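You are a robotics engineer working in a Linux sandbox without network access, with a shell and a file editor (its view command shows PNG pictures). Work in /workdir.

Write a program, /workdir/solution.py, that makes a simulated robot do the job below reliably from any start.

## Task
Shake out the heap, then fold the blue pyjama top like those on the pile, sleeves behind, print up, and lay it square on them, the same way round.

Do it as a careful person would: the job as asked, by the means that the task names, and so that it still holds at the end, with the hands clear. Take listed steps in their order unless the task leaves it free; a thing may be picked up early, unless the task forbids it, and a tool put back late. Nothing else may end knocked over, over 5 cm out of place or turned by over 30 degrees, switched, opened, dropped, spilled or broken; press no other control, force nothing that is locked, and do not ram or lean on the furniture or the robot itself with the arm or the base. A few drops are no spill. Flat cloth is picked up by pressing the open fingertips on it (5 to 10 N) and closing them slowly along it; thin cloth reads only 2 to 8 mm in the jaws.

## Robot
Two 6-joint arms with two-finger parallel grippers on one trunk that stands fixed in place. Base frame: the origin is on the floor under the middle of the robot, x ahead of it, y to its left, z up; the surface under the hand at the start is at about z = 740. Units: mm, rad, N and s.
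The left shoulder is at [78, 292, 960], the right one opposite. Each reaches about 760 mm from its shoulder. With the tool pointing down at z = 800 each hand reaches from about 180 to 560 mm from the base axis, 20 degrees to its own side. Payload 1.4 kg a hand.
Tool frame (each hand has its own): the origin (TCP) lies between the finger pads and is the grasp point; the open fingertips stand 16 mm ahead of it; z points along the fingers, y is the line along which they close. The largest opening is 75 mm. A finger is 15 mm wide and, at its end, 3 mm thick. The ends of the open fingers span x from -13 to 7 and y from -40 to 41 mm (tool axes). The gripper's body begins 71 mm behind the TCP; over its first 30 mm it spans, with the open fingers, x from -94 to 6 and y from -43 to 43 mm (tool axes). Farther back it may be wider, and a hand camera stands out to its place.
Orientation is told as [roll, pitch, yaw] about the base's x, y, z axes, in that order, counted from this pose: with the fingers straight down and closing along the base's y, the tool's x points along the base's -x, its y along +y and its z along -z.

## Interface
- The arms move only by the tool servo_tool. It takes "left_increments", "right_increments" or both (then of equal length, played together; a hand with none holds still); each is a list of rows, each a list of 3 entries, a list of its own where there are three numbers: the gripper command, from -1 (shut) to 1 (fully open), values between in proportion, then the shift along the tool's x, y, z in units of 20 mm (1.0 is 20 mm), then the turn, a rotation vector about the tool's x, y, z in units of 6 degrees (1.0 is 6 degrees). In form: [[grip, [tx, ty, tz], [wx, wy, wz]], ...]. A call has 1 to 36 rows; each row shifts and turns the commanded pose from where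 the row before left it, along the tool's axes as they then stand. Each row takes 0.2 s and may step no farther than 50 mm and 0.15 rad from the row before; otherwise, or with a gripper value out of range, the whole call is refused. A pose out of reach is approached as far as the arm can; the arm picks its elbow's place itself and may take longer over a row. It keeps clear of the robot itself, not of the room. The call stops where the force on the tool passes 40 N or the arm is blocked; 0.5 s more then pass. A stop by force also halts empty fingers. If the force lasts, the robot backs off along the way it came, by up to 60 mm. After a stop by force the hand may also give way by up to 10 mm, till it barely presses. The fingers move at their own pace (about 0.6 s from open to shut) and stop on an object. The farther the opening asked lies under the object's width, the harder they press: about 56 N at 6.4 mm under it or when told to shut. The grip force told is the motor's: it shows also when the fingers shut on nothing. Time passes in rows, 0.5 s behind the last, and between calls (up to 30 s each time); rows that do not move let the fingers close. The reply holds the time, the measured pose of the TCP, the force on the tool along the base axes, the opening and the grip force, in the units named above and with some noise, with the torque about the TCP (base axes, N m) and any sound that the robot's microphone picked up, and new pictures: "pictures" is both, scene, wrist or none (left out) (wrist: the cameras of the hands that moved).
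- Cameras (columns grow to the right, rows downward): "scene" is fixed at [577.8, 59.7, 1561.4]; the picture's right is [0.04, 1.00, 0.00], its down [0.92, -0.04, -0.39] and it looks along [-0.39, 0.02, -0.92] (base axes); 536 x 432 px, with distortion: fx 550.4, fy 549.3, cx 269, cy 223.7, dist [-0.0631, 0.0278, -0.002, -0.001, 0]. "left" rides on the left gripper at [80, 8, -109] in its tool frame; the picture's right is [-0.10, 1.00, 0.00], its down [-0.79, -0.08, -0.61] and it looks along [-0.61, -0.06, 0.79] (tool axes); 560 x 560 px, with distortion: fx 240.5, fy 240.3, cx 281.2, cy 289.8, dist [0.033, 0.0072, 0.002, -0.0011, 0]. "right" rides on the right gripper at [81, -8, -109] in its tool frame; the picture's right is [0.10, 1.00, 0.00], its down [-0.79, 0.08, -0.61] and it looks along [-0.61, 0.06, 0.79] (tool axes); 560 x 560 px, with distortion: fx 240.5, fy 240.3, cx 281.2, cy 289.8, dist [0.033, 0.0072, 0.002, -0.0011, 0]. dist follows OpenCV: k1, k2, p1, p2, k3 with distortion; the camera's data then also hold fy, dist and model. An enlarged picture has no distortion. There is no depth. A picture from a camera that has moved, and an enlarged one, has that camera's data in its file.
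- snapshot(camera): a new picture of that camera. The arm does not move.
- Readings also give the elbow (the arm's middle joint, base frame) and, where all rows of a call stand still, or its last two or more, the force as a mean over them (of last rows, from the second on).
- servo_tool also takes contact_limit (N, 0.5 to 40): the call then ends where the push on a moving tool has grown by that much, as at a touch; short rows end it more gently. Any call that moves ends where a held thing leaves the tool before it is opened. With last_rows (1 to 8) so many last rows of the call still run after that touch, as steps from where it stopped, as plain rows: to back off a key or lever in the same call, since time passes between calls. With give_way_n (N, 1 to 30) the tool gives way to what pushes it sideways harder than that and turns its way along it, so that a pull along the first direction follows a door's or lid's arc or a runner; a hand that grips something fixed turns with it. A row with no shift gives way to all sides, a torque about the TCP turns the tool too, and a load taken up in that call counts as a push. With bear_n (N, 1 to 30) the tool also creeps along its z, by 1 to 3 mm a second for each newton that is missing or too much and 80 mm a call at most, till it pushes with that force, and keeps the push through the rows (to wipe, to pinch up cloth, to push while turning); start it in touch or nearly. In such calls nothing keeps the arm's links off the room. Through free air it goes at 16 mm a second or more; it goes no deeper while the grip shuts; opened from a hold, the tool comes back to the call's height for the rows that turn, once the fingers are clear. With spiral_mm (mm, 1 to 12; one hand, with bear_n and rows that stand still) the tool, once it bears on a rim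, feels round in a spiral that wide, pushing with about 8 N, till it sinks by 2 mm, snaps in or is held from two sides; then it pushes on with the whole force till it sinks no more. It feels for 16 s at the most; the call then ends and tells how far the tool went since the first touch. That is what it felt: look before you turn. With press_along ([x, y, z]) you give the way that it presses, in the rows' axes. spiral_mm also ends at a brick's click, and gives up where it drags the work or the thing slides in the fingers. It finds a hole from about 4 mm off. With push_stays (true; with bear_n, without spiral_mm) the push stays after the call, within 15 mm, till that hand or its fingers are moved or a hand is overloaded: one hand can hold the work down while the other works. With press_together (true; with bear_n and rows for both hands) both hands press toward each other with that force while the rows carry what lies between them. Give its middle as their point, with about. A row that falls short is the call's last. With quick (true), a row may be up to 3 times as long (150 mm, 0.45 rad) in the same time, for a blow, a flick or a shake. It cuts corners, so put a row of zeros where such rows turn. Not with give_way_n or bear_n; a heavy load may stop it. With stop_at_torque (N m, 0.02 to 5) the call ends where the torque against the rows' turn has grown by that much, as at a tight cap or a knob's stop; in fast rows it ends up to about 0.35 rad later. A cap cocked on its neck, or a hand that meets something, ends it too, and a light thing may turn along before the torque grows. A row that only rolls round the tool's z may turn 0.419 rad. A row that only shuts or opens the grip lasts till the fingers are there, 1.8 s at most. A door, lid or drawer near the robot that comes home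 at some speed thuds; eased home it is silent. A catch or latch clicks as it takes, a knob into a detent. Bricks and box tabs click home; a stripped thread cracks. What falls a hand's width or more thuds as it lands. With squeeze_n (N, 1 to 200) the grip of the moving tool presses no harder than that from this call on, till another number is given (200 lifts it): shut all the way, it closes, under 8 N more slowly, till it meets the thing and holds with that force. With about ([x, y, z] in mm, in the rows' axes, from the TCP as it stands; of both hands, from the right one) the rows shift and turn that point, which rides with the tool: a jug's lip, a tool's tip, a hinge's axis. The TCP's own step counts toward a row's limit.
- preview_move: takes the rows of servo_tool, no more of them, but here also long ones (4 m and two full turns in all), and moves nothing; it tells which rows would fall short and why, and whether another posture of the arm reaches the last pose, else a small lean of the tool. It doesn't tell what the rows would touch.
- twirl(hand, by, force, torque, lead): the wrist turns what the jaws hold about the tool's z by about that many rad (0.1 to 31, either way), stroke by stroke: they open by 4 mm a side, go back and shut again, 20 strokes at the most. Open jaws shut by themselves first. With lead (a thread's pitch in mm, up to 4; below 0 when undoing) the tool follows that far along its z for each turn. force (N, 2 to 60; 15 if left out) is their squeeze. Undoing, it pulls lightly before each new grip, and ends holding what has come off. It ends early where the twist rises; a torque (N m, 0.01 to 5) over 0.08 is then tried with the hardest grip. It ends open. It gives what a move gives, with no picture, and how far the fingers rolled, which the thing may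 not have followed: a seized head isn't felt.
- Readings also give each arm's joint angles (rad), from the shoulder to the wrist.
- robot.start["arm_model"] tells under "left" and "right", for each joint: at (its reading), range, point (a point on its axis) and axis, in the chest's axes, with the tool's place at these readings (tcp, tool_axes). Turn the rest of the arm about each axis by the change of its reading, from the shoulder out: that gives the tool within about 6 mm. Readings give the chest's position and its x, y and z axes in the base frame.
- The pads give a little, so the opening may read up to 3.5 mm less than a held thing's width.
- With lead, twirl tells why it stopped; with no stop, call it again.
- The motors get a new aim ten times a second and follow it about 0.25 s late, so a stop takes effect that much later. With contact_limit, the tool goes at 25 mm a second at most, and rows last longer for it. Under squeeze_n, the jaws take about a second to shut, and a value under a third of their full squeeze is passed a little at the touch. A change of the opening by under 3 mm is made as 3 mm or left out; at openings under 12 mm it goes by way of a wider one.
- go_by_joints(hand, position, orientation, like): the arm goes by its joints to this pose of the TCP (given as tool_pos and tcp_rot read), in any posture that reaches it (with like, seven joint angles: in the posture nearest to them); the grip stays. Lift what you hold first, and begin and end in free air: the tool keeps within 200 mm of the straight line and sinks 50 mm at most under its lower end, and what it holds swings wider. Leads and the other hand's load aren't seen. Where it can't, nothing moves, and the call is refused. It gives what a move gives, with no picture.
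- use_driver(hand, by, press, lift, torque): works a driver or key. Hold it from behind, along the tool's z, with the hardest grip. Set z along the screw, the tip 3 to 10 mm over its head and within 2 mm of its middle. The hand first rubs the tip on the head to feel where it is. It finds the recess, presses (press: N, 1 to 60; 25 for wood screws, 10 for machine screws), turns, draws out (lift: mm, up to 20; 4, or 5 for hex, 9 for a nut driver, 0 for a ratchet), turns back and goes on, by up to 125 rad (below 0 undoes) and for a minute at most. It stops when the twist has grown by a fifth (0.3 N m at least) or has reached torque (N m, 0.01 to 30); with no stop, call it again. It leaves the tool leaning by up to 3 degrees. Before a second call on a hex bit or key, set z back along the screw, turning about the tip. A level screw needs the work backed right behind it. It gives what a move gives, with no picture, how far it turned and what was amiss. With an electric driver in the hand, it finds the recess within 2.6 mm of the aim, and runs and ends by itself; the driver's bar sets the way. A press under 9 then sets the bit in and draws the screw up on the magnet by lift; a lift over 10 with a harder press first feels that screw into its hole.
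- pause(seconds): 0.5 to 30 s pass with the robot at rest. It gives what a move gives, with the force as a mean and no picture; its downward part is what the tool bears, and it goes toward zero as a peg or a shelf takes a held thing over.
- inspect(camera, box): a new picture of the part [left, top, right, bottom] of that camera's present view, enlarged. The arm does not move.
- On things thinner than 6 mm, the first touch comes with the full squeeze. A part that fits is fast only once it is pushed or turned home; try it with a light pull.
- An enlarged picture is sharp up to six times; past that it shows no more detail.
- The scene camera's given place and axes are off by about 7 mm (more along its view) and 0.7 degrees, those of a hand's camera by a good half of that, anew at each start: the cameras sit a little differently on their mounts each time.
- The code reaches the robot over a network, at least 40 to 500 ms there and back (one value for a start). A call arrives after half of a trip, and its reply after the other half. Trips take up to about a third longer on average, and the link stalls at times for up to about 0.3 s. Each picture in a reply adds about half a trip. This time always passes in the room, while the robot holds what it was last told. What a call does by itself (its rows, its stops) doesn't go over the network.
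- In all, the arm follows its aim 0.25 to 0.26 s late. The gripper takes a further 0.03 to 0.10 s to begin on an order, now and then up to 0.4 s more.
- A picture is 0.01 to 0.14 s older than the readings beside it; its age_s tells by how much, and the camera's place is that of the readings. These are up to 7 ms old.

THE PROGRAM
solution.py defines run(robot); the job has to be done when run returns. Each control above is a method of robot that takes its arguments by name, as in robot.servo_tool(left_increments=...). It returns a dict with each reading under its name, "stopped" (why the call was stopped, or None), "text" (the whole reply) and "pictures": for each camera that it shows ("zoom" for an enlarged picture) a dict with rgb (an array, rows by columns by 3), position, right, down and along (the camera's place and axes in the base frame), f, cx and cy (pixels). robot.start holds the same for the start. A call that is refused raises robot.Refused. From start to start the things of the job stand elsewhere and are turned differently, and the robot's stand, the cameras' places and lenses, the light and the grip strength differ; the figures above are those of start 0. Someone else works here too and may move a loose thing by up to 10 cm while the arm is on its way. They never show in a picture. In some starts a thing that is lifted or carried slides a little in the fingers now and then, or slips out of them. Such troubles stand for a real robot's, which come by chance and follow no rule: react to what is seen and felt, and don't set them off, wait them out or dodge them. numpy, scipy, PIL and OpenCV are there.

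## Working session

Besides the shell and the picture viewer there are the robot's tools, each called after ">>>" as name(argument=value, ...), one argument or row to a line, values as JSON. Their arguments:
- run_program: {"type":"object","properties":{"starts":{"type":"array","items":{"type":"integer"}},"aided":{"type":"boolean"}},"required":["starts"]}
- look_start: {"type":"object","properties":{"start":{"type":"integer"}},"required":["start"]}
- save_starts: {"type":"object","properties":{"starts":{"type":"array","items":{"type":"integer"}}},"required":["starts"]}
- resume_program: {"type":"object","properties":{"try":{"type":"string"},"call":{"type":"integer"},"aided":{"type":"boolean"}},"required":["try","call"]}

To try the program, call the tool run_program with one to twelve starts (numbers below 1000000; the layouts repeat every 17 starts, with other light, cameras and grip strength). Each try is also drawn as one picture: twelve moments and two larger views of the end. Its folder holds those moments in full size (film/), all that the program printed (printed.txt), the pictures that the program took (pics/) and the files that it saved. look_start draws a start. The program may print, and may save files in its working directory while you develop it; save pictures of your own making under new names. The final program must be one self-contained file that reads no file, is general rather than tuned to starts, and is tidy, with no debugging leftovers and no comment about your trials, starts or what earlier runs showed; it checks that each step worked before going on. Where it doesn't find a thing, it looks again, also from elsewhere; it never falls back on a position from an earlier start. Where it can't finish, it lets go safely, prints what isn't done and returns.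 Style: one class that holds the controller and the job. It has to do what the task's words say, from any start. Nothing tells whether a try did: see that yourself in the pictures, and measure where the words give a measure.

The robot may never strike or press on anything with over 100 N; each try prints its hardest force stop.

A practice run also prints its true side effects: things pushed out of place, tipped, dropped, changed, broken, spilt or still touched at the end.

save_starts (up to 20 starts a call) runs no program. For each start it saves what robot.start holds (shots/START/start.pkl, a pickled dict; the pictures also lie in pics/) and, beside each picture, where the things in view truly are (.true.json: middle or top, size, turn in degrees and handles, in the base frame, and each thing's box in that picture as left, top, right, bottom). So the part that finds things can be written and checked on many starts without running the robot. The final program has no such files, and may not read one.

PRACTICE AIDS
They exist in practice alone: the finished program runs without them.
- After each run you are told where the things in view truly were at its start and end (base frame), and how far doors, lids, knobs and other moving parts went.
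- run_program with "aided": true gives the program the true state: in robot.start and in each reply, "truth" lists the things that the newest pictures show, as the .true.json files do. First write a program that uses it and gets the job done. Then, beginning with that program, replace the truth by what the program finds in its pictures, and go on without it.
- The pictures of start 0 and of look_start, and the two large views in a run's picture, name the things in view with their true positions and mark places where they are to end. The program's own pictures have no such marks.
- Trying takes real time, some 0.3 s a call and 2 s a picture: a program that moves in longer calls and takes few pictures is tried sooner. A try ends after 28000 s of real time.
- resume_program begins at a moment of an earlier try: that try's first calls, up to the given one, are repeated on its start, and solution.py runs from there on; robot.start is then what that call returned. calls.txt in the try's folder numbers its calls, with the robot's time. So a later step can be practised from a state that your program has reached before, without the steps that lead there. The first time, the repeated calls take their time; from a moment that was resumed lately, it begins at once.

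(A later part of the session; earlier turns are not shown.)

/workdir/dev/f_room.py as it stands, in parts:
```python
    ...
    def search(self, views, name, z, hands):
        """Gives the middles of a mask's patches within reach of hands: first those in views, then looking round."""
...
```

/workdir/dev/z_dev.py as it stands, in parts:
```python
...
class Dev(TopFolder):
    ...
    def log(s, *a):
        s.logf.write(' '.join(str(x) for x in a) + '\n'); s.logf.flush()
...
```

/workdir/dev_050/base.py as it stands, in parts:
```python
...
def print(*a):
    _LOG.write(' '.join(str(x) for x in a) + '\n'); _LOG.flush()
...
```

>>> run_program(
  starts=[81,92,93,87,94,86,82,96,97,101,109,111],
  aided=true,
)

```text
start 81: the program ran to its end; ended at 328 s after 161 calls; force stops 0; side effects: none; picture: runs/051_start81/film.png
truly, at the start (base frame, mm): blue pyjama top middle [455.0, 94.0, 771.0], its own corners (two of the hem, then the upper outer ends) [[377.0, 92.0, 741.0], [450.0, 96.0, 742.0], [499.0, -11.0, 741.0], [407.0, 173.0, 741.0]], the middle of its top edge [538.0, 63.0, 745.0], 21% lying open
truly, at the end (base frame, mm): blue pyjama top middle [484.0, -626.0, 794.0], its own corners (two of the hem, then the upper outer ends) [[565.0, -579.0, 785.0], [587.0, -605.0, 783.0], [511.0, -582.0, 790.0], [503.0, -673.0, 782.0]], the middle of its top edge [575.0, -567.0, 788.0], 28% lying open
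The top lies folded on the pile.

start 92: the program ran to its end; ended at 444 s after 192 calls; force stops 0; side effects: none; picture: runs/051_start92/film.png
truly, at the start (base frame, mm): blue pyjama top middle [496.0, 72.0, 771.0], its own corners (two of the hem, then the upper outer ends) [[459.0, 140.0, 741.0], [496.0, 77.0, 742.0], [422.0, -15.0, 741.0], [544.0, 151.0, 741.0]], the middle of its top edge [507.0, -16.0, 745.0], 20% lying open
truly, at the end (base frame, mm): blue pyjama top middle [35.0, -570.0, 793.0], its own corners (two of the hem, then the upper outer ends) [[145.0, -552.0, 783.0], [121.0, -611.0, 783.0], [77.0, -571.0, 783.0], [39.0, -605.0, 783.0]], the middle of its top edge [139.0, -588.0, 789.0], 29% lying open
The top lies folded on the pile.

start 93: the program ran to its end; ended at 456 s after 205 calls; force stops 1, the hardest at 40 N; side effects: none; picture: runs/051_start93/film.png
truly, at the start (base frame, mm): blue pyjama top middle [493.0, 34.0, 771.0], its own corners (two of the hem, then the upper outer ends) [[421.0, 4.0, 741.0], [488.0, 35.0, 742.0], [572.0, -48.0, 741.0], [420.0, 90.0, 741.0]], the middle of its top edge [582.0, 36.0, 745.0], 21% lying open
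truly, at the end (base frame, mm): blue pyjama top middle [482.0, -584.0, 793.0], its own corners (two of the hem, then the upper outer ends) [[551.0, -507.0, 783.0], [589.0, -551.0, 785.0], [516.0, -544.0, 783.0], [501.0, -623.0, 783.0]], the middle of its top edge [574.0, -528.0, 789.0], 28% lying open
The top lies folded on the pile.

start 87: the program ran to its end; ended at 364 s after 199 calls; force stops 1, the hardest at 40 N; side effects: none; picture: runs/051_start87/film.png
truly, at the start (base frame, mm): blue pyjama top middle [428.0, 15.0, 771.0], its own corners (two of the hem, then the upper outer ends) [[379.0, 75.0, 741.0], [427.0, 20.0, 742.0], [373.0, -85.0, 741.0], [461.0, 102.0, 741.0]], the middle of its top edge [456.0, -69.0, 745.0], 21% lying open
truly, at the end (base frame, mm): blue pyjama top middle [56.0, -609.0, 794.0], its own corners (two of the hem, then the upper outer ends) [[98.0, -709.0, 783.0], [73.0, -697.0, 787.0], [90.0, -637.0, 794.0], [24.0, -638.0, 783.0]], the middle of its top edge [70.0, -714.0, 790.0], 27% lying open
The top lies folded on the pile.

start 94: the program ran to its end; ended at 417 s after 174 calls; force stops 0; side effects: none; picture: runs/051_start94/film.png
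truly, at the start (base frame, mm): blue pyjama top middle [443.0, 264.0, 771.0], its own corners (two of the hem, then the upper outer ends) [[382.0, 216.0, 741.0], [437.0, 263.0, 742.0], [541.0, 207.0, 741.0], [357.0, 298.0, 741.0]], the middle of its top edge [528.0, 290.0, 745.0], 20% lying open
truly, at the end (base frame, mm): blue pyjama top middle [728.0, -258.0, 794.0], its own corners (two of the hem, then the upper outer ends) [[766.0, -163.0, 786.0], [804.0, -180.0, 783.0], [699.0, -223.0, 790.0], [777.0, -254.0, 783.0]], the middle of its top edge [770.0, -164.0, 791.0], 28% lying open
Not done: the blue top is not to be seen; the pile is not back where it lay

start 86: the program ran to its end; ended at 441 s after 199 calls; force stops 1, the hardest at 40 N; side effects: none; picture: runs/051_start86/film.png
truly, at the start (base frame, mm): blue pyjama top middle [393.0, -330.0, 771.0], its own corners (two of the hem, then the upper outer ends) [[326.0, -289.0, 741.0], [390.0, -325.0, 742.0], [373.0, -442.0, 741.0], [395.0, -238.0, 741.0]], the middle of its top edge [446.0, -401.0, 745.0], 21% lying open
truly, at the end (base frame, mm): blue pyjama top middle [-122.0, -858.0, 785.0], its own corners (two of the hem, then the upper outer ends) [[-65.0, -891.0, 783.0], [-44.0, -884.0, 786.0], [-90.0, -858.0, 796.0], [-131.0, -877.0, 783.0]], the middle of its top edge [-17.0, -923.0, 789.0], 26% lying open
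Not done: an edge of the top lies 32 mm from the pile's

start 82: the program ran to its end; ended at 392 s after 187 calls; force stops 0; side effects: none; picture: runs/051_start82/film.png
truly, at the start (base frame, mm): blue pyjama top middle [373.0, 100.0, 771.0], its own corners (two of the hem, then the upper outer ends) [[295.0, 90.0, 741.0], [367.0, 102.0, 742.0], [428.0, 1.0, 741.0], [315.0, 173.0, 741.0]], the middle of its top edge [459.0, 80.0, 745.0], 20% lying open
truly, at the end (base frame, mm): blue pyjama top middle [472.0, -669.0, 795.0], its own corners (two of the hem, then the upper outer ends) [[576.0, -704.0, 785.0], [554.0, -727.0, 783.0], [525.0, -685.0, 798.0], [450.0, -689.0, 783.0]], the middle of its top edge [565.0, -705.0, 797.0], 28% lying open
The top lies folded on the pile.

start 96: the program ran to its end; ended at 421 s after 192 calls; force stops 0; side effects: none; picture: runs/051_start96/film.png
truly, at the start (base frame, mm): blue pyjama top middle [452.0, 57.0, 771.0], its own corners (two of the hem, then the upper outer ends) [[374.0, 61.0, 741.0], [447.0, 60.0, 742.0], [489.0, -50.0, 741.0], [409.0, 140.0, 741.0]], the middle of its top edge [533.0, 22.0, 745.0], 21% lying open
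truly, at the end (base frame, mm): blue pyjama top middle [423.0, -636.0, 801.0], its own corners (two of the hem, then the upper outer ends) [[462.0, -715.0, 771.0], [421.0, -660.0, 802.0], [485.0, -572.0, 787.0], [483.0, -658.0, 789.0]], the middle of its top edge [533.0, -573.0, 783.0], 25% lying open
The top lies folded on the pile.

start 97: the program ran to its end; ended at 337 s after 170 calls; force stops 0; side effects: none; picture: runs/051_start97/film.png
truly, at the start (base frame, mm): blue pyjama top middle [547.0, 114.0, 771.0], its own corners (two of the hem, then the upper outer ends) [[469.0, 102.0, 741.0], [541.0, 116.0, 742.0], [603.0, 16.0, 741.0], [488.0, 186.0, 741.0]], the middle of its top edge [633.0, 95.0, 745.0], 20% lying open
truly, at the end (base frame, mm): blue pyjama top middle [480.0, -557.0, 796.0], its own corners (two of the hem, then the upper outer ends) [[576.0, -590.0, 785.0], [574.0, -644.0, 783.0], [526.0, -556.0, 796.0], [469.0, -589.0, 782.0]], the middle of its top edge [577.0, -570.0, 795.0], 27% lying open
The top lies folded on the pile.

start 101: the program ran to its end; ended at 443 s after 218 calls; force stops 1, the hardest at 40 N; side effects: none; picture: runs/051_start101/film.png
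truly, at the start (base frame, mm): blue pyjama top middle [383.0, -106.0, 771.0], its own corners (two of the hem, then the upper outer ends) [[341.0, -41.0, 741.0], [383.0, -101.0, 742.0], [317.0, -198.0, 741.0], [425.0, -24.0, 741.0]], the middle of its top edge [401.0, -193.0, 745.0], 20% lying open
truly, at the end (base frame, mm): blue pyjama top middle [-13.0, -616.0, 795.0], its own corners (two of the hem, then the upper outer ends) [[96.0, -648.0, 783.0], [61.0, -687.0, 788.0], [34.0, -603.0, 787.0], [-17.0, -650.0, 783.0]], the middle of its top edge [61.0, -694.0, 793.0], 27% lying open
The top lies folded on the pile.

start 109: the program ran to its end; ended at 422 s after 227 calls; force stops 0; side effects: none; picture: runs/051_start109/film.png
truly, at the start (base frame, mm): blue pyjama top middle [496.0, 72.0, 771.0], its own corners (two of the hem, then the upper outer ends) [[459.0, 140.0, 741.0], [496.0, 77.0, 742.0], [422.0, -15.0, 741.0], [544.0, 151.0, 741.0]], the middle of its top edge [507.0, -16.0, 745.0], 20% lying open
truly, at the end (base frame, mm): blue pyjama top middle [38.0, -581.0, 794.0], its own corners (two of the hem, then the upper outer ends) [[144.0, -593.0, 783.0], [141.0, -652.0, 783.0], [61.0, -557.0, 799.0], [59.0, -620.0, 783.0]], the middle of its top edge [140.0, -595.0, 796.0], 29% lying open
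The top lies folded on the pile.

start 111: the program ran to its end; ended at 382 s after 159 calls; force stops 0; side effects: none; picture: runs/051_start111/film.png
truly, at the start (base frame, mm): blue pyjama top middle [443.0, 264.0, 771.0], its own corners (two of the hem, then the upper outer ends) [[382.0, 216.0, 741.0], [437.0, 263.0, 742.0], [541.0, 207.0, 741.0], [357.0, 298.0, 741.0]], the middle of its top edge [528.0, 290.0, 745.0], 20% lying open
truly, at the end (base frame, mm): blue pyjama top middle [776.0, -260.0, 796.0], its own corners (two of the hem, then the upper outer ends) [[826.0, -192.0, 783.0], [874.0, -209.0, 783.0], [792.0, -236.0, 797.0], [816.0, -226.0, 785.0]], the middle of its top edge [845.0, -182.0, 794.0], 28% lying open
The top lies folded on the pile.
```

```bash
cd /workdir; cat > tmp/sum.py <<'E'
import re,glob,sys,ast,numpy as np
run=sys.argv[1]
for d in sorted(glob.glob(f'runs/{run}_start*'),key=lambda d:int(d.split('start')[1].split('_')[0])):
    L=open(d+'/log.txt').read().split('\n'); n=int(d.split('start')[1].split('_')[0]); g=lambda k:[l for l in L if l.startswith(k)]
    num=lambda t:[float(x) for x in re.findall(r'-?\d+\.?\d*',t)]
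    out=f'{n}({n%17})'
    sc=g('score') or g('SCORE')
    if sc:
        c=np.array(ast.literal_eval(re.search(r'corners (.*) neck',sc[-1])[1])); q=lambda a,b:c[np.argmax(c@(a,b))]; own=np.array(ast.literal_eval(sc[-1].split('own ')[1]))
        out+=' fold %d,%d collar %d,%d near %d,%d far %d,%d'%(q(-1,-1)[0],q(-1,1)[0],q(1,-1)[0],q(1,1)[0],q(-1,-1)[1],q(1,-1)[1],q(-1,1)[1],q(1,1)[1])+' neck %d,%d'%tuple(num(re.search(r'neck (.*) top',sc[-1])[1]))+' top %d'%num(re.search(r'top (\S+)',sc[-1])[1])[0]+' hem %d,%d'%tuple(own[:2,0])
    P=[num(l) for l in g('PILE')]
    if P: out+=' | off %d/%d'%(np.hypot(P[-1][0]-P[0][0],P[-1][1]-P[0][1]),(P[-1][2]-P[0][2]+180)%360-180)
    out+=' lays %d pushes %d'%(len(g('laid')),len(g('push to')))+' thin'*len(g('thin'))+' missed'*len(g('missed'))+' STOP'*sum('stopped in' in l for l in L)
    print(out,*[l[:60] for l in g('SETBACK')+g('EXC')])
E
python3 tmp/sum.py 051; OMP_NUM_THREADS=1 python3 dev/st.py 051 '*' 'hem:-1,end,push:-1' 1.8 6
```

```text
81(13) fold -105,-122 collar 100,94 near -92,-85 far 74,84 neck 92,11 top 818 hem 78,87 | off 5/3 lays 2 pushes 6
82(14) fold -104,-104 collar 110,115 near -75,-73 far 78,85 neck 91,7 top 820 hem 101,91 | off 3/-1 lays 1 pushes 9
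86(1) fold -120,-127 collar 89,87 near -126,-121 far 39,4 neck 89,-65 top 829 hem 32,49 | off 10/-7 lays 4 pushes 7 thin STOP
87(2) fold -110,-94 collar 106,114 near -78,-88 far 74,77 neck 104,-10 top 823 hem 105,88 | off 20/-6 lays 1 pushes 10 STOP
92(7) fold -124,-126 collar 72,86 near -85,-104 far 85,92 neck 82,2 top 814 hem 81,70 | off 7/1 lays 1 pushes 7
93(8) fold -99,-119 collar 108,90 near -94,-91 far 78,88 neck 97,5 top 817 hem 85,102 | off 4/-2 lays 2 pushes 9 STOP
94(9) fold -114,-125 collar 104,97 near -95,-90 far 69,84 neck 86,-3 top 820 hem 85,87 | off 99/12 lays 2 pushes 5 EXC Unfinished('the blue top is not to be seen') [('run', 15
96(11) fold -100,-120 collar 77,81 near -90,-124 far 38,72 neck 90,-15 top 851 hem -39,-49 | off 12/1 lays 3 pushes 7
97(12) fold -111,-127 collar 103,100 near -76,-91 far 59,85 neck 85,14 top 821 hem 90,103 | off 13/0 lays 1 pushes 7
101(16) fold -113,-99 collar 97,107 near -79,-97 far 80,82 neck 100,-19 top 825 hem 99,95 | off 21/1 lays 1 pushes 12 STOP
109(7) fold -111,-114 collar 102,109 near -77,-91 far 89,89 neck 90,7 top 816 hem 94,99 | off 11/5 lays 1 pushes 10
111(9) fold -109,-124 collar 95,87 near -95,-88 far 50,80 neck 89,-15 top 827 hem 69,88 | off 3/1 lays 1 pushes 5
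```

View /workdir/tmp/a.png

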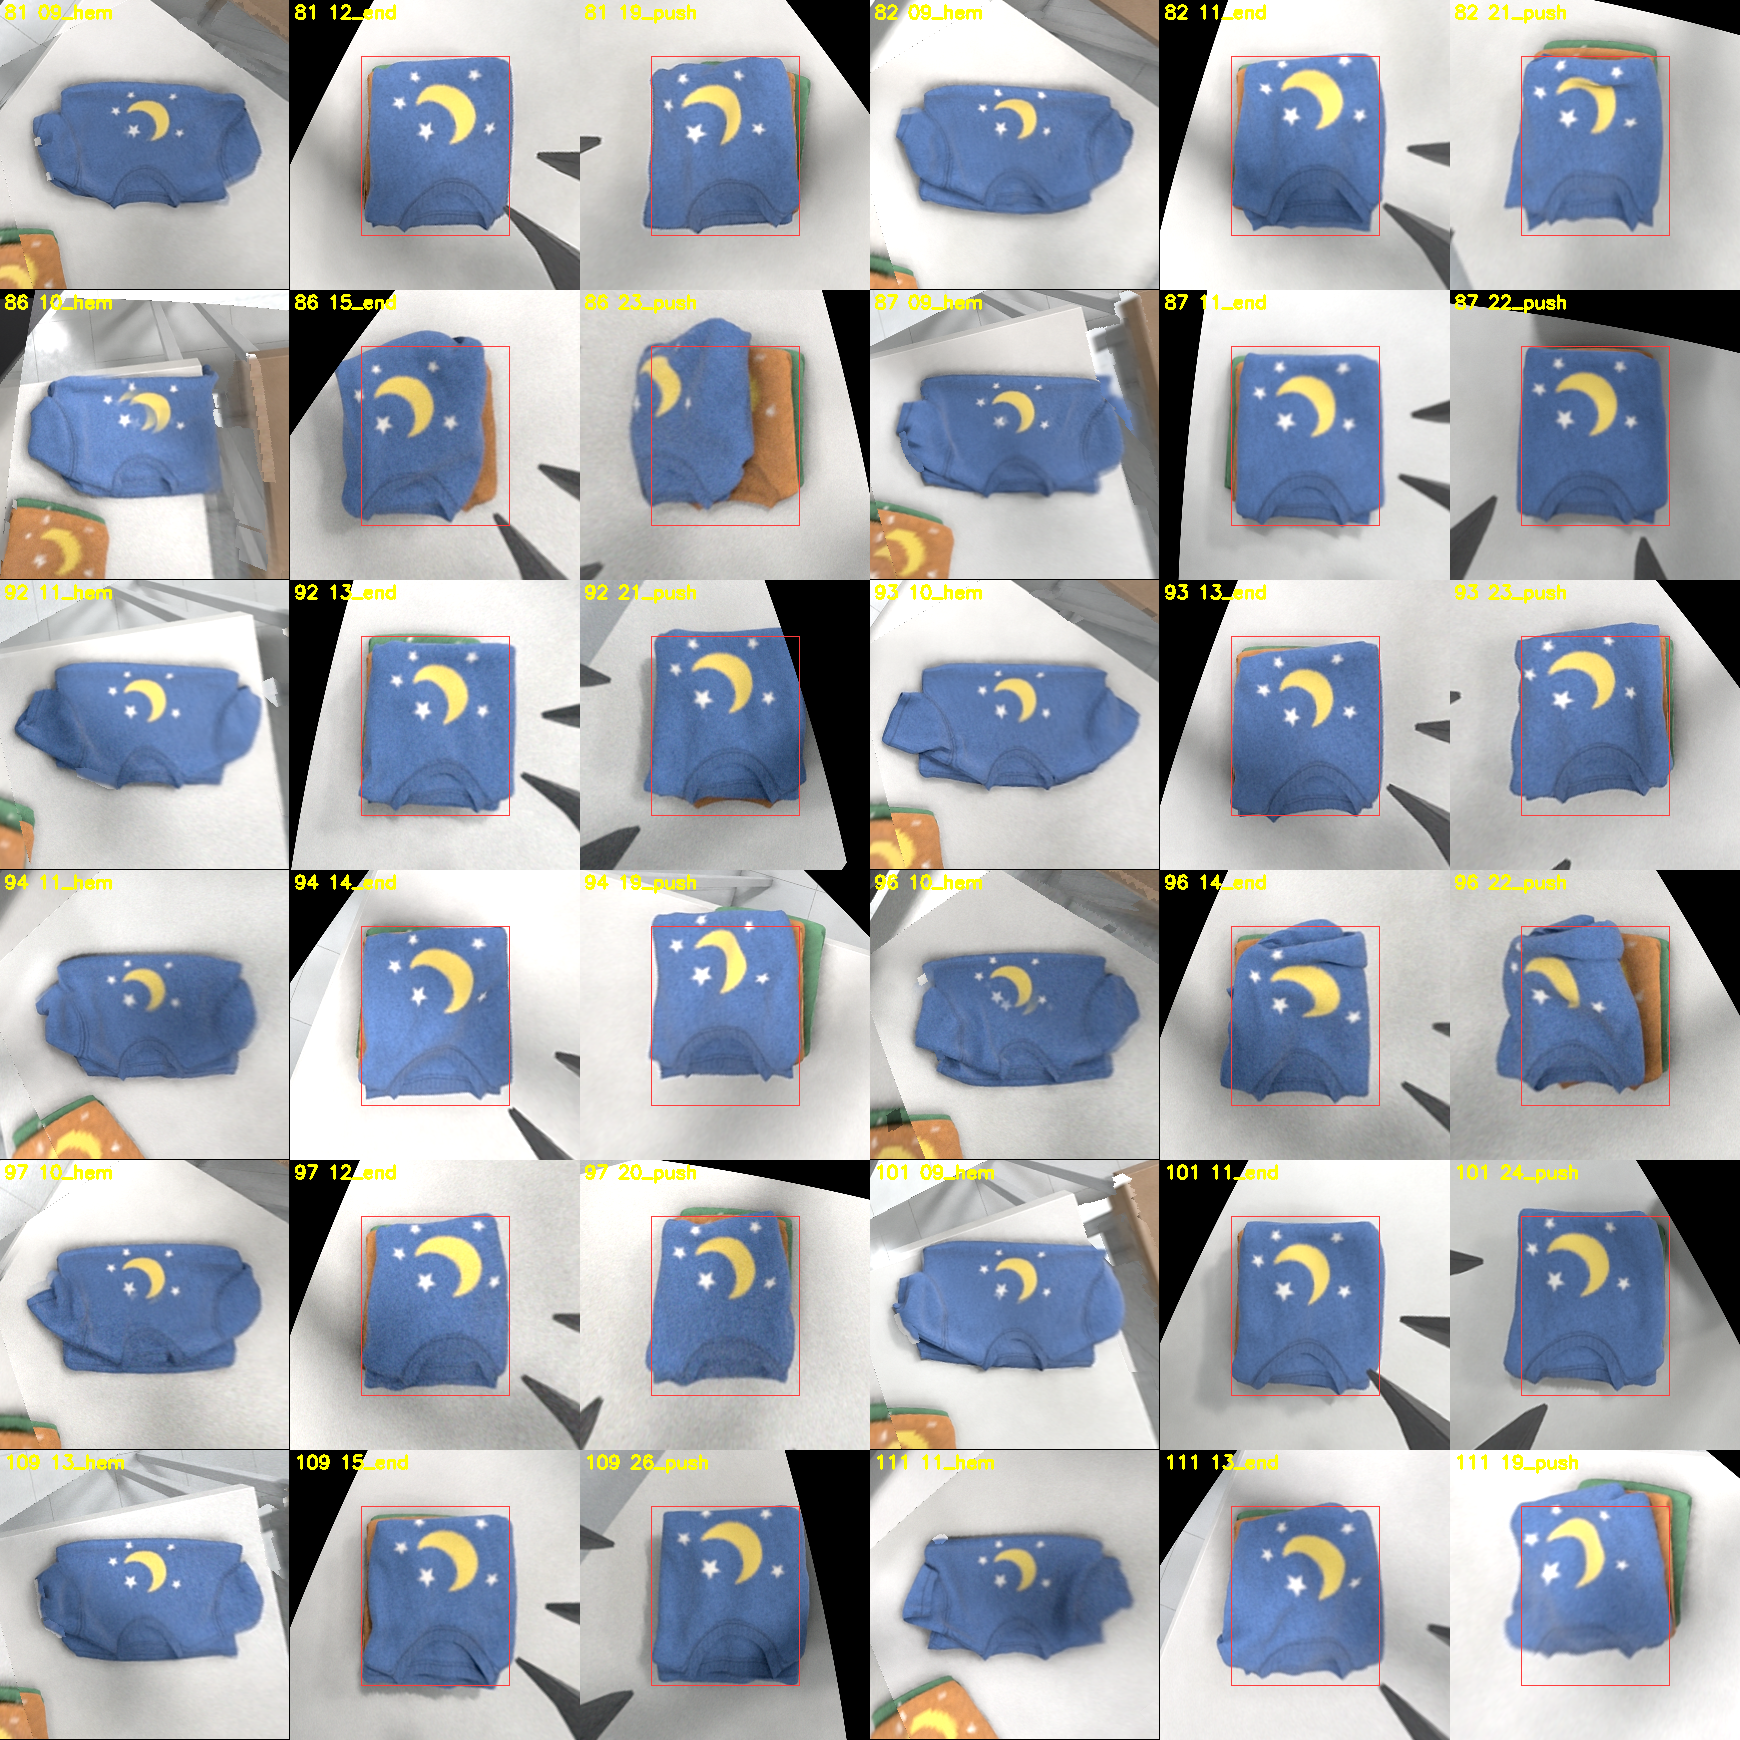

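```bash
cd /workdir; OMP_NUM_THREADS=1 python3 tmp/hem.py 51 | cut -c1-200; for s in 96 86; do echo == $s; awk '/^HALF/{n++} n>=2' runs/051_start$s/log.txt | awk '/^SCORE/{exit} 1' | cut -c1-230; done
```

```text
051 101      own [95 94] top 827 L 217 hem 20 in 25 gaps [7.0, 6.7, 6.7] F 7 e  6  2 25   [ 1. -7.
051 109      own [102 104] top 820 L 211 hem 24 in 21 gaps [4.8, 4.6, 4.6] F 9 e  7  9 29   [ 0.2 -1. 
051 111      own [70 87] top 829 L 215 hem 24 in 21 gaps [3.3, 3.3, 3.3] F 5 e  9 14 28   [-2.4  3.4
051 81      own [98 96] top 829 L 221 hem 43 in 2 gaps [5.1, 5.0, 5.0] F 7 e  7 11 28   [-4.5 -3.6
051 82      own [98 87] top 820 L 205 hem 19 in 26 gaps [5.9, 3.6, 3.4] F 7 e  7  8 28   [ 0.2 -1.6
051 86      own [88 71] top 832 L 213 hem 33 in 12 gaps [2.7, 4.1, 4.1] F 0 e  3 -1 17 thin  [-5.9 -7.8
051 87      own [102  87] top 825 L 217 hem 22 in 23 gaps [5.1, 5.1, 5.1] F 9 e  8  5 29   [ 4.1 -0.7
051 92      own [97 84] top 819 L 220 hem 27 in 18 gaps [6.7, 6.5, 6.5] F 8 e 11 12 28   [0.3 0.2
051 93      own [86 99] top 823 L 217 hem 28 in 17 gaps [6.4, 6.2, 6.2] F 8 e  6 10 28   [ 0.3 -0.7
051 94      own [116  93] top 819 L 219 hem 32 in 13 gaps [6.6, 6.3, 6.3] F 6 e  8 14 28   [1.6 2.3
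051 96 DROP own [  0 -61] top 833 L 204 hem 24 in 21 gaps [3.0, 3.0, 3.0] F 8 e  5  5 27   [7.2 1.6
051 97      own [ 89 101] top 821 L 207 hem 10 in 35 gaps [3.6, 3.4, 3.4] F 6 e  7  8 29   [ 3.6 -1.4
== 96
HALF L 204 skew -1.8 packet [  -2. -225.] [206. 178.] body -2.0
t 189.6 real 679  | l [385 156 829] e[1 0 5] F[-1  0  2] g44.0 | r [457  32 830] e[-1 -2  6] F[-8 -5  0] g44.0
shift left [-13.  13.] [-8.3  0.3] 0.99
shift right [ 4. -3.] [7.2 1.6] 0.99
t 191.9 real 681  | l [371 165 781] e[0 1 3] F[ 1 -1  2] g44.0 | r [466  30 782] e[0 1 9] F[-5 -3  1] g44.0
t 193.6 real 686  | l [371 164 747] e[11 -5 14] F[-3  1  8] g44.0 | r [466  29 748] e[ 2  3 13] F[0 1 2] g44.0
t 196.4 real 706  | l [371 164 746] e[14 -8 15] F[-1  1  7] g3.7 | r [466  29 731] e[ 5  5 27] F[-5 -4  8] g3.0
t 199.6 real 734  | l [ 412  182 1096] e[-3 -4 -6] F[-2  2 -5] g3.7 | r [ 487   41 1093] e[ -3  -1 -15] F[-1 -1 -3] g3.0
t 204.9 real 779  | l [ 346 -213 1138] e[ 2 -1 -1] F[-2  7 -4] g3.3 | r [ 453 -330 1142] e[ 1  2 -4] F[2 1 0] g3.0
t 212.2 real 842  | l [ 332 -204  807] e[3 7 4] F[-1  9  2] g3.3 | r [ 444 -315  811] e[ 5 -1 -1] F[ 4 -1  1] g3.0
LAY corners [[74, -92], [81, 82], [-145, 71], [-116, -63]] neck [83. 11.] top 833.0 own [[0, -43], [-61, 8], [40, 36], [-33, -20]]
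laid 0 [-0.7 -0.7  4.7] error [-27.8 -36.8  22. ]
t 216.1 real 883  | l [ 422 -181 1136] e[  1  -4 -21] F[-3  5 -5] g3.3 | r [ 516 -309 1141] e[-2  1  2] F[-8  1 -8] g2.6
t 219.4 real 907  | l [ 356 -256 1136] e[ 2  3 -1] F[-2  6 -3] g3.3 | r [ 460 -374 1142] e[-1  1 -7] F[2 0 2] g2.6
t 226.7 real 973  | l [ 333 -234  807] e[3 0 7] F[0 4 2] g3.3 | r [ 444 -346  812] e[-2  4 -2] F[3 0 0] g2.6
LAY corners [[87, -115], [105, 67], [-99, 39], [-84, -86]] neck [109. -13.] top 846.0 own [[7, -97], [-31, -29], [70, 10], [31, -54]]
laid 1 [ 24.3  32.4 -15.1] error [ 12.5  29.1 -10.4]
t 230.7 real 1009  | l [ 423 -169 1138] e[  3  -3 -20] F[-1  0 -4] g3.3 | r [ 517 -297 1142] e[-2  1  0] F[-8 -2 -7] g2.6
t 233.8 real 1035  | l [ 342 -227 1138] e[  3   0 -11] F[ 1 -4  2] g3.3 | r [ 449 -345 1143] e[ 6  3 -1] F[3 0 2] g2.6
t 241.1 real 1114  | l [ 333 -223  807] e[1 2 8] F[0 4 2] g3.0 | r [ 444 -335  811] e[ 0  4 -3] F[ 4  0 -1] g2.6
LAY corners [[79, -105], [96, 72], [-116, 45], [-96, -80]] neck [99. -4.] top 848.0 own [[-31, -96], [-46, -26], [58, 20], [14, -54]]
laid 2 [15.5 12.  -7.8] error [-0.1  7.9 -5. ]
t 243.1 real 1132  | l [ 333 -223  807] e[1 2 8] F[0 5 1] g25.2 | r [ 444 -335  811] e[-1  4 -4] F[ 3  0 -2] g24.4
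t 244.2 real 1141  | l [ 308 -219  824] e[ -1   2 -15] F[  2 -11  -3] g25.2 | r [ 436 -338  840] e[-2  4 -8] F[ 0  0 -1] g24.4
t 246.5 real 1149  | l [ 297 -193  903] e[-1  1 -8] F[-5  9 -3] g25.2 | r [ 456 -360  911] e[0 4 1] F[-4  0 -2] g24.4
t 251.0 real 1152  | l [ 290  300 1090] e[ 5 -1 -1] F[ 2 -1  2] g25.2
t 254.6 real 1156  | r [ 420 -234 1029] e[-1  1 -3] F[-4 -1 -2] g24.4
RESULT [-120. -106.] [108.  80.] area 34980
PRINT 0.58 [-37.1   4. ] -1
== 86
HALF L 213 skew -1.7 packet [   0. -117.] [215. 191.] body 0.0
t 203.5 real 685  | r [ 411 -195  830] e[ 0 -1  5] F[-2  0  0] g44.0 | l [315 -80 829] e[2 0 7] F[0 1 2] g43.8
shift left [-1. -1.] [7.3 6.1] 0.98
shift right [ 2. -3.] [-5.9 -7.8] 1.0
t 205.6 real 687  | l [316 -66 781] e[ 0 -2  6] F[-1 -1  2] g43.8 | r [ 407 -205  782] e[2 1 7] F[0 0 2] g44.0
t 207.1 real 695  | l [316 -65 747] e[ 1 -2  7] F[-1  2  4] g43.7 | r [ 405 -205  748] e[ 2  0 13] F[-3 -1  7] g44.1
t 208.9 real 710 ['stopped in row 3 (left hand): the force on the tool passed its limit at 40 N (the readings are from after the stop); the commanded pose is now the measured one'] | l [316 -65 729] e[11  6 25] F[-1 -1  0] g3.2 | 
thin 2.7
t 210.0 real 719  | r [ 408 -207  762] e[1 1 0] F[ 1 -1  1] g43.4
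t 210.9 real 725  | r [ 409 -205  792] e[-5 -1 -9] F[ 1  0 -3] g43.5
t 212.2 real 733  | r [ 407 -205  782] e[-2  0  0] F[0 0 2] g43.5
t 213.6 real 744  | r [ 408 -205  748] e[ 1  1 13] F[-2  0  8] g43.5
t 216.3 real 767  | r [ 408 -205  741] e[ 3  1 18] F[-2  0 12] g4.1
t 219.1 real 789  | l [ 333  -45 1096] e[ 2  1 -2] F[-3  6 -8] g3.1 | r [ 447 -184 1095] e[-5  3 -5] F[-6 -1 -6] g4.1
t 225.6 real 826  | l [ 349 -339 1134] e[ 3  6 -4] F[-2  6 -3] g2.9 | r [ 412 -503 1145] e[-6 10 -6] F[-3  2 -3] g3.9
t 232.9 real 884  | l [ 339 -323  809] e[ 4 -4 13] F[-3  6  1] g2.8 | r [ 396 -491  804] e[5 6 3] F[1 1 2] g3.8
LAY corners [[109, -70], [109, 81], [-108, 85], [-112, -74]] neck [91. -8.] top 832.0 own [[88, 30], [71, -17], [4, 15], [2, -18]]
laid 0 [1.8 1.8 8.1] error [ 2.3 17.2 13.8]
t 236.5 real 914  | l [ 391 -303 1134] e[  3  -2 -23] F[ 1 -2 -2] g2.7 | r [ 464 -464 1138] e[  0   6 -11] F[-4  1 -5] g3.8
t 239.6 real 931  | l [ 325 -320 1135] e[  3  -3 -15] F[ 1 -2 -2] g2.7 | r [ 381 -488 1137] e[ 2  3 -3] F[1 0 2] g3.8
t 246.5 real 980  | l [ 327 -326  810] e[ 5 -3 15] F[0 0 1] g2.5 | r [ 384 -493  804] e[5 7 3] F[1 0 3] g3.6
LAY corners [[105, -91], [61, 96], [-127, 83], [-114, -85]] neck [ 85. -20.] top 826.0 own [[47, 0], [63, -5], [-8, 13], [-13, -22]]
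laid 1 [ -0.3 -13.7  -4.2] error [-13.1  -7.8  28.2]
t 250.2 real 1009  | l [ 378 -321 1134] e[  3  -4 -20] F[ 3 -6 -1] g2.5 | r [ 449 -482 1136] e[  0   3 -16] F[-2  0 -4] g3.6
t 253.2 real 1029  | l [ 309 -331 1135] e[  3  -5 -20] F[ 2 -1 -3] g2.5 | r [ 364 -499 1134] e[ 2  2 -6] F[2 1 2] g3.6
t 260.4 real 1119  | l [ 315 -343  810] e[ 3 -3 14] F[-2  6  1] g2.4 | r [ 371 -509  804] e[5 5 4] F[1 1 2] g3.6
LAY corners [[114, -109], [98, 36], [-114, 52], [-106, -108]] neck [ 96. -42.] top 835.0 own [[53, -28], [69, -26], [8, -15], [-13, -56]]
laid 2 [  8.9  -8.2 -23.9] error [ 3.1 17.4  6. ]
t 264.0 real 1164  | l [ 374 -321 1134] e[  2  -3 -26] F[ 1 -1 -4] g2.4 | r [ 445 -482 1136] e[  0   2 -14] F[-2  3 -4] g3.5
t 266.9 real 1183  | l [ 295 -315 1136] e[  2  -4 -15] F[ 0  0 -2] g2.4 | r [ 350 -482 1135] e[ 1  2 -2] F[1 0 1] g3.5
t 274.0 real 1242  | l [ 310 -342  810] e[ 3 -4 16] F[ 3 -8  0] g2.4 | r [ 366 -509  804] e[5 5 4] F[1 0 4] g3.4
LAY corners [[82, -125], [98, 16], [-117, 54], [-105, -119]] neck [ 96. -47.] top 834.0 own [[37, -40], [53, -27], [-2, -14], [-28, -61]]
laid 3 [  6.7 -20.4 -28.1] error [ 0.4 12.   1.8]
t 275.8 real 1258  | l [ 310 -342  810] e[ 3 -3 14] F[-2  1  2] g25.3 | r [ 366 -509  804] e[3 3 2] F[1 0 0] g25.3
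t 276.9 real 1266  | l [ 296 -322  826] e[  3   4 -13] F[  4 -11  -2] g25.3 | r [ 339 -505  818] e[ 1 -1 -2] F[ 2  1 -6] g25.3
t 278.8 real 1270  | l [ 284 -296  906] e[ -1   1 -13] F[-1  3 -2] g25.3 | r [ 359 -530  895] e[ 0  1 -2] F[-5  2 -2] g25.3
t 283.7 real 1273  | l [ 290  300 1090] e[5 0 1] F[ 1 -1  2] g25.3
t 287.1 real 1277  | r [ 401 -383 1024] e[0 0 1] F[-6  1 -3] g25.3
RESULT [-132. -126.] [106.  62.] area 38024
PRINT 0.74 [-46.4 -32.3] 4
```

```bash
cd /workdir; cat tmp/lv.py; OMP_NUM_THREADS=1 python3 tmp/tang2.py 051 | cut -c1-200; grep -E '^PILE' runs/051_start86/log.txt | head -6; OMP_NUM_THREADS=1 python3 tmp/lv.py 051 86,96
```

```text
exec(open('/workdir/dev/off.py').read())
ims=[]
for k in sys.argv[2].split(','):
    f=sorted(glob.glob(f'runs/{sys.argv[1]}_start{k}/*_lay.pkl'))[0]; s,d=revive(f)
    for v in d['views']: ims.append(label(cv2.resize(((v['rgb']).clip(0,2)**0.7*235).clip(0,255).astype(np.uint8)[60:500,60:500],(330,330)),k+' '+v['camera']))
    print(k,{h:s.pile.st(p).round() for h,p in d['tips'].items()})
save('tmp/b.png',grid(ims,6))
[ 101 -101   86  103   93 -113  -71   93  -89   -1   -6   -2   -6   16  -98  -64   63  -74   97  -10]
[ 109 -104   90  118   87 -100  -74  101  -90   -2   -6   -9  -17   20  -86  -79   57  -69   95    3]
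[ 111 -112   74   93   85 -110  -76   64 -110    2   -3   -7  -13    7  -78  -66   60  -71   90  -10]
[  81  -94   85  117   83 -107  -68  102  -84    1   -5  -16  -16   20  -82  -62   71  -71  104    6]
[  81 -117   83  100   83 -110  -74   99  -81    1   -5   -2  -16    6  -84  -67   67  -73   96    9]
[  82 -104   84  114   82 -112  -65  103  -75    3   -3   -4  -12   15  -92  -82   48  -77   87    5]
[  86 -108   85  109   81 -112  -74  109  -70   -2   -8    4   -3   37  -91  -55   64  -68   91   -8]
[  86 -127   83   61   96 -114  -85  105  -91   -2   -8   11  -51   27  -95  -66   60  -80   85  -20]
[  86 -114   52   98   36 -106 -108  114 -109   -2   -8  -14  -13   32  -86  -88   71  -99   96  -42]
[  86 -117   54   98   16 -105 -119   82 -125   -2   -8  -16  -15   25  -89  -93   68 -104   96  -47]
[  87  -96   81  112   84 -111  -71  103  -83    2   -6  -23  -21   15  -89  -81   64  -70  102   -4]
[  92 -107   92  104   93 -104  -78   94  -90   -1   -6   -8  -19   10  -93  -80   64  -74   97    1]
[  93 -116   80   95   93 -103  -75  100  -80    1   -4   -4  -19    6  -84  -81   65  -72   95   13]
[  93 -113   88  103   92  -96  -77  107  -86    1   -4   -4  -19   14  -76  -84   74  -75  103   12]
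[  94 -104   64  122   91 -104  -80  108  -92    2   -3  -19  -11   21  -82  -72   64  -70  100   -3]
[  94 -121   73  100   86 -112  -81  106  -90    2   -3    1  -10    0  -91  -74   57  -70   90   -1]
[  96 -145   71   81   82 -116  -63   74  -92    1   -5   26  -70   -4  -99  -88   52  -75   83   11]
[  96  -99   39  105   67  -84  -86   87 -115    1   -5  -39  -11   26  -68 -113   69  -97  109  -13]
[  96 -116   45   96   72  -96  -80   79 -105    1   -5  -18  -12   13  -80 -105   61  -88   99   -4]
[  97 -128   60  101   87 -107  -70   95  -88    2   -3   -7  -19   13  -89  -87   55  -73   84   15]
[  92.3 -112.2   73.4  101.5   79.5 -106.1  -78.9   96.1  -92.3    0.5   -5.1   -7.5  -18.6   15.9  -86.6  -79.4   62.6  -77.5   94.9   -4.4]
[ 8.1 11.9 15.3 13.2 19.4  7.5 13.1 12.6 13.5  1.7  1.8 13.1 14.9 10.1  7.5 13.9  6.4 10.5  6.8 16.2]
far s mean -5.3 sd 11.7 [-1.31, -0.36, 0.0] res 7.3
near s mean -5.0 sd 7.1 [-8.16, -0.08, 0.26] res 5.9
mid s mean -5.1 sd 8.2 [-4.74, -0.22, 0.13] res 5.2
far t mean 76.4 sd 15.7 [81.04, 0.14, -0.39] res 14.4
near t mean -85.6 sd 12.4 [-81.39, 0.09, -0.32] res 11.6
mid t mean -4.6 sd 13.5 [-0.17, 0.11, -0.36] res 12.4
near s mean -5.0 sd 7.1 [1.34, 0.53] res 6.4
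near s mean -5.0 sd 7.1 [-4.95, 0.28, -0.05, 0.24] res 5.7
near t mean -85.6 sd 12.4 [-8.03, -0.15, 1.15] res 6.0
PILE right true [ -82. -829.] -17.0 seen [-9.5 -5.2] 2 green [-4.4  0.7] -2.0
PILE right true [ -82. -829.] -17.0 seen [-12.2  -6. ] 2 green [-4.4  0.7] -2.0
PILE right true [ 460. -401.] -48.0 seen [-12.7  -3.5] 1 green [-2.1 -0.8] -2.0
PILE right true [ 454. -399.] -62.0 seen [-9.4 -5.6] 0 green [-2.6  3.6] -3.0
PILE left true [ 454. -399.] -62.0 seen [-22.2  17.5] 0 green [-2.6  3.6] -3.0
PILE right true [ 454. -399.] -62.0 seen [-22.8 -30.6] 4 green [-2.6  3.6] -3.0
86 {'left': array([-91., -55.]), 'right': array([ 64., -68.])}
96 {'left': array([-99., -88.]), 'right': array([ 52., -75.])}
```

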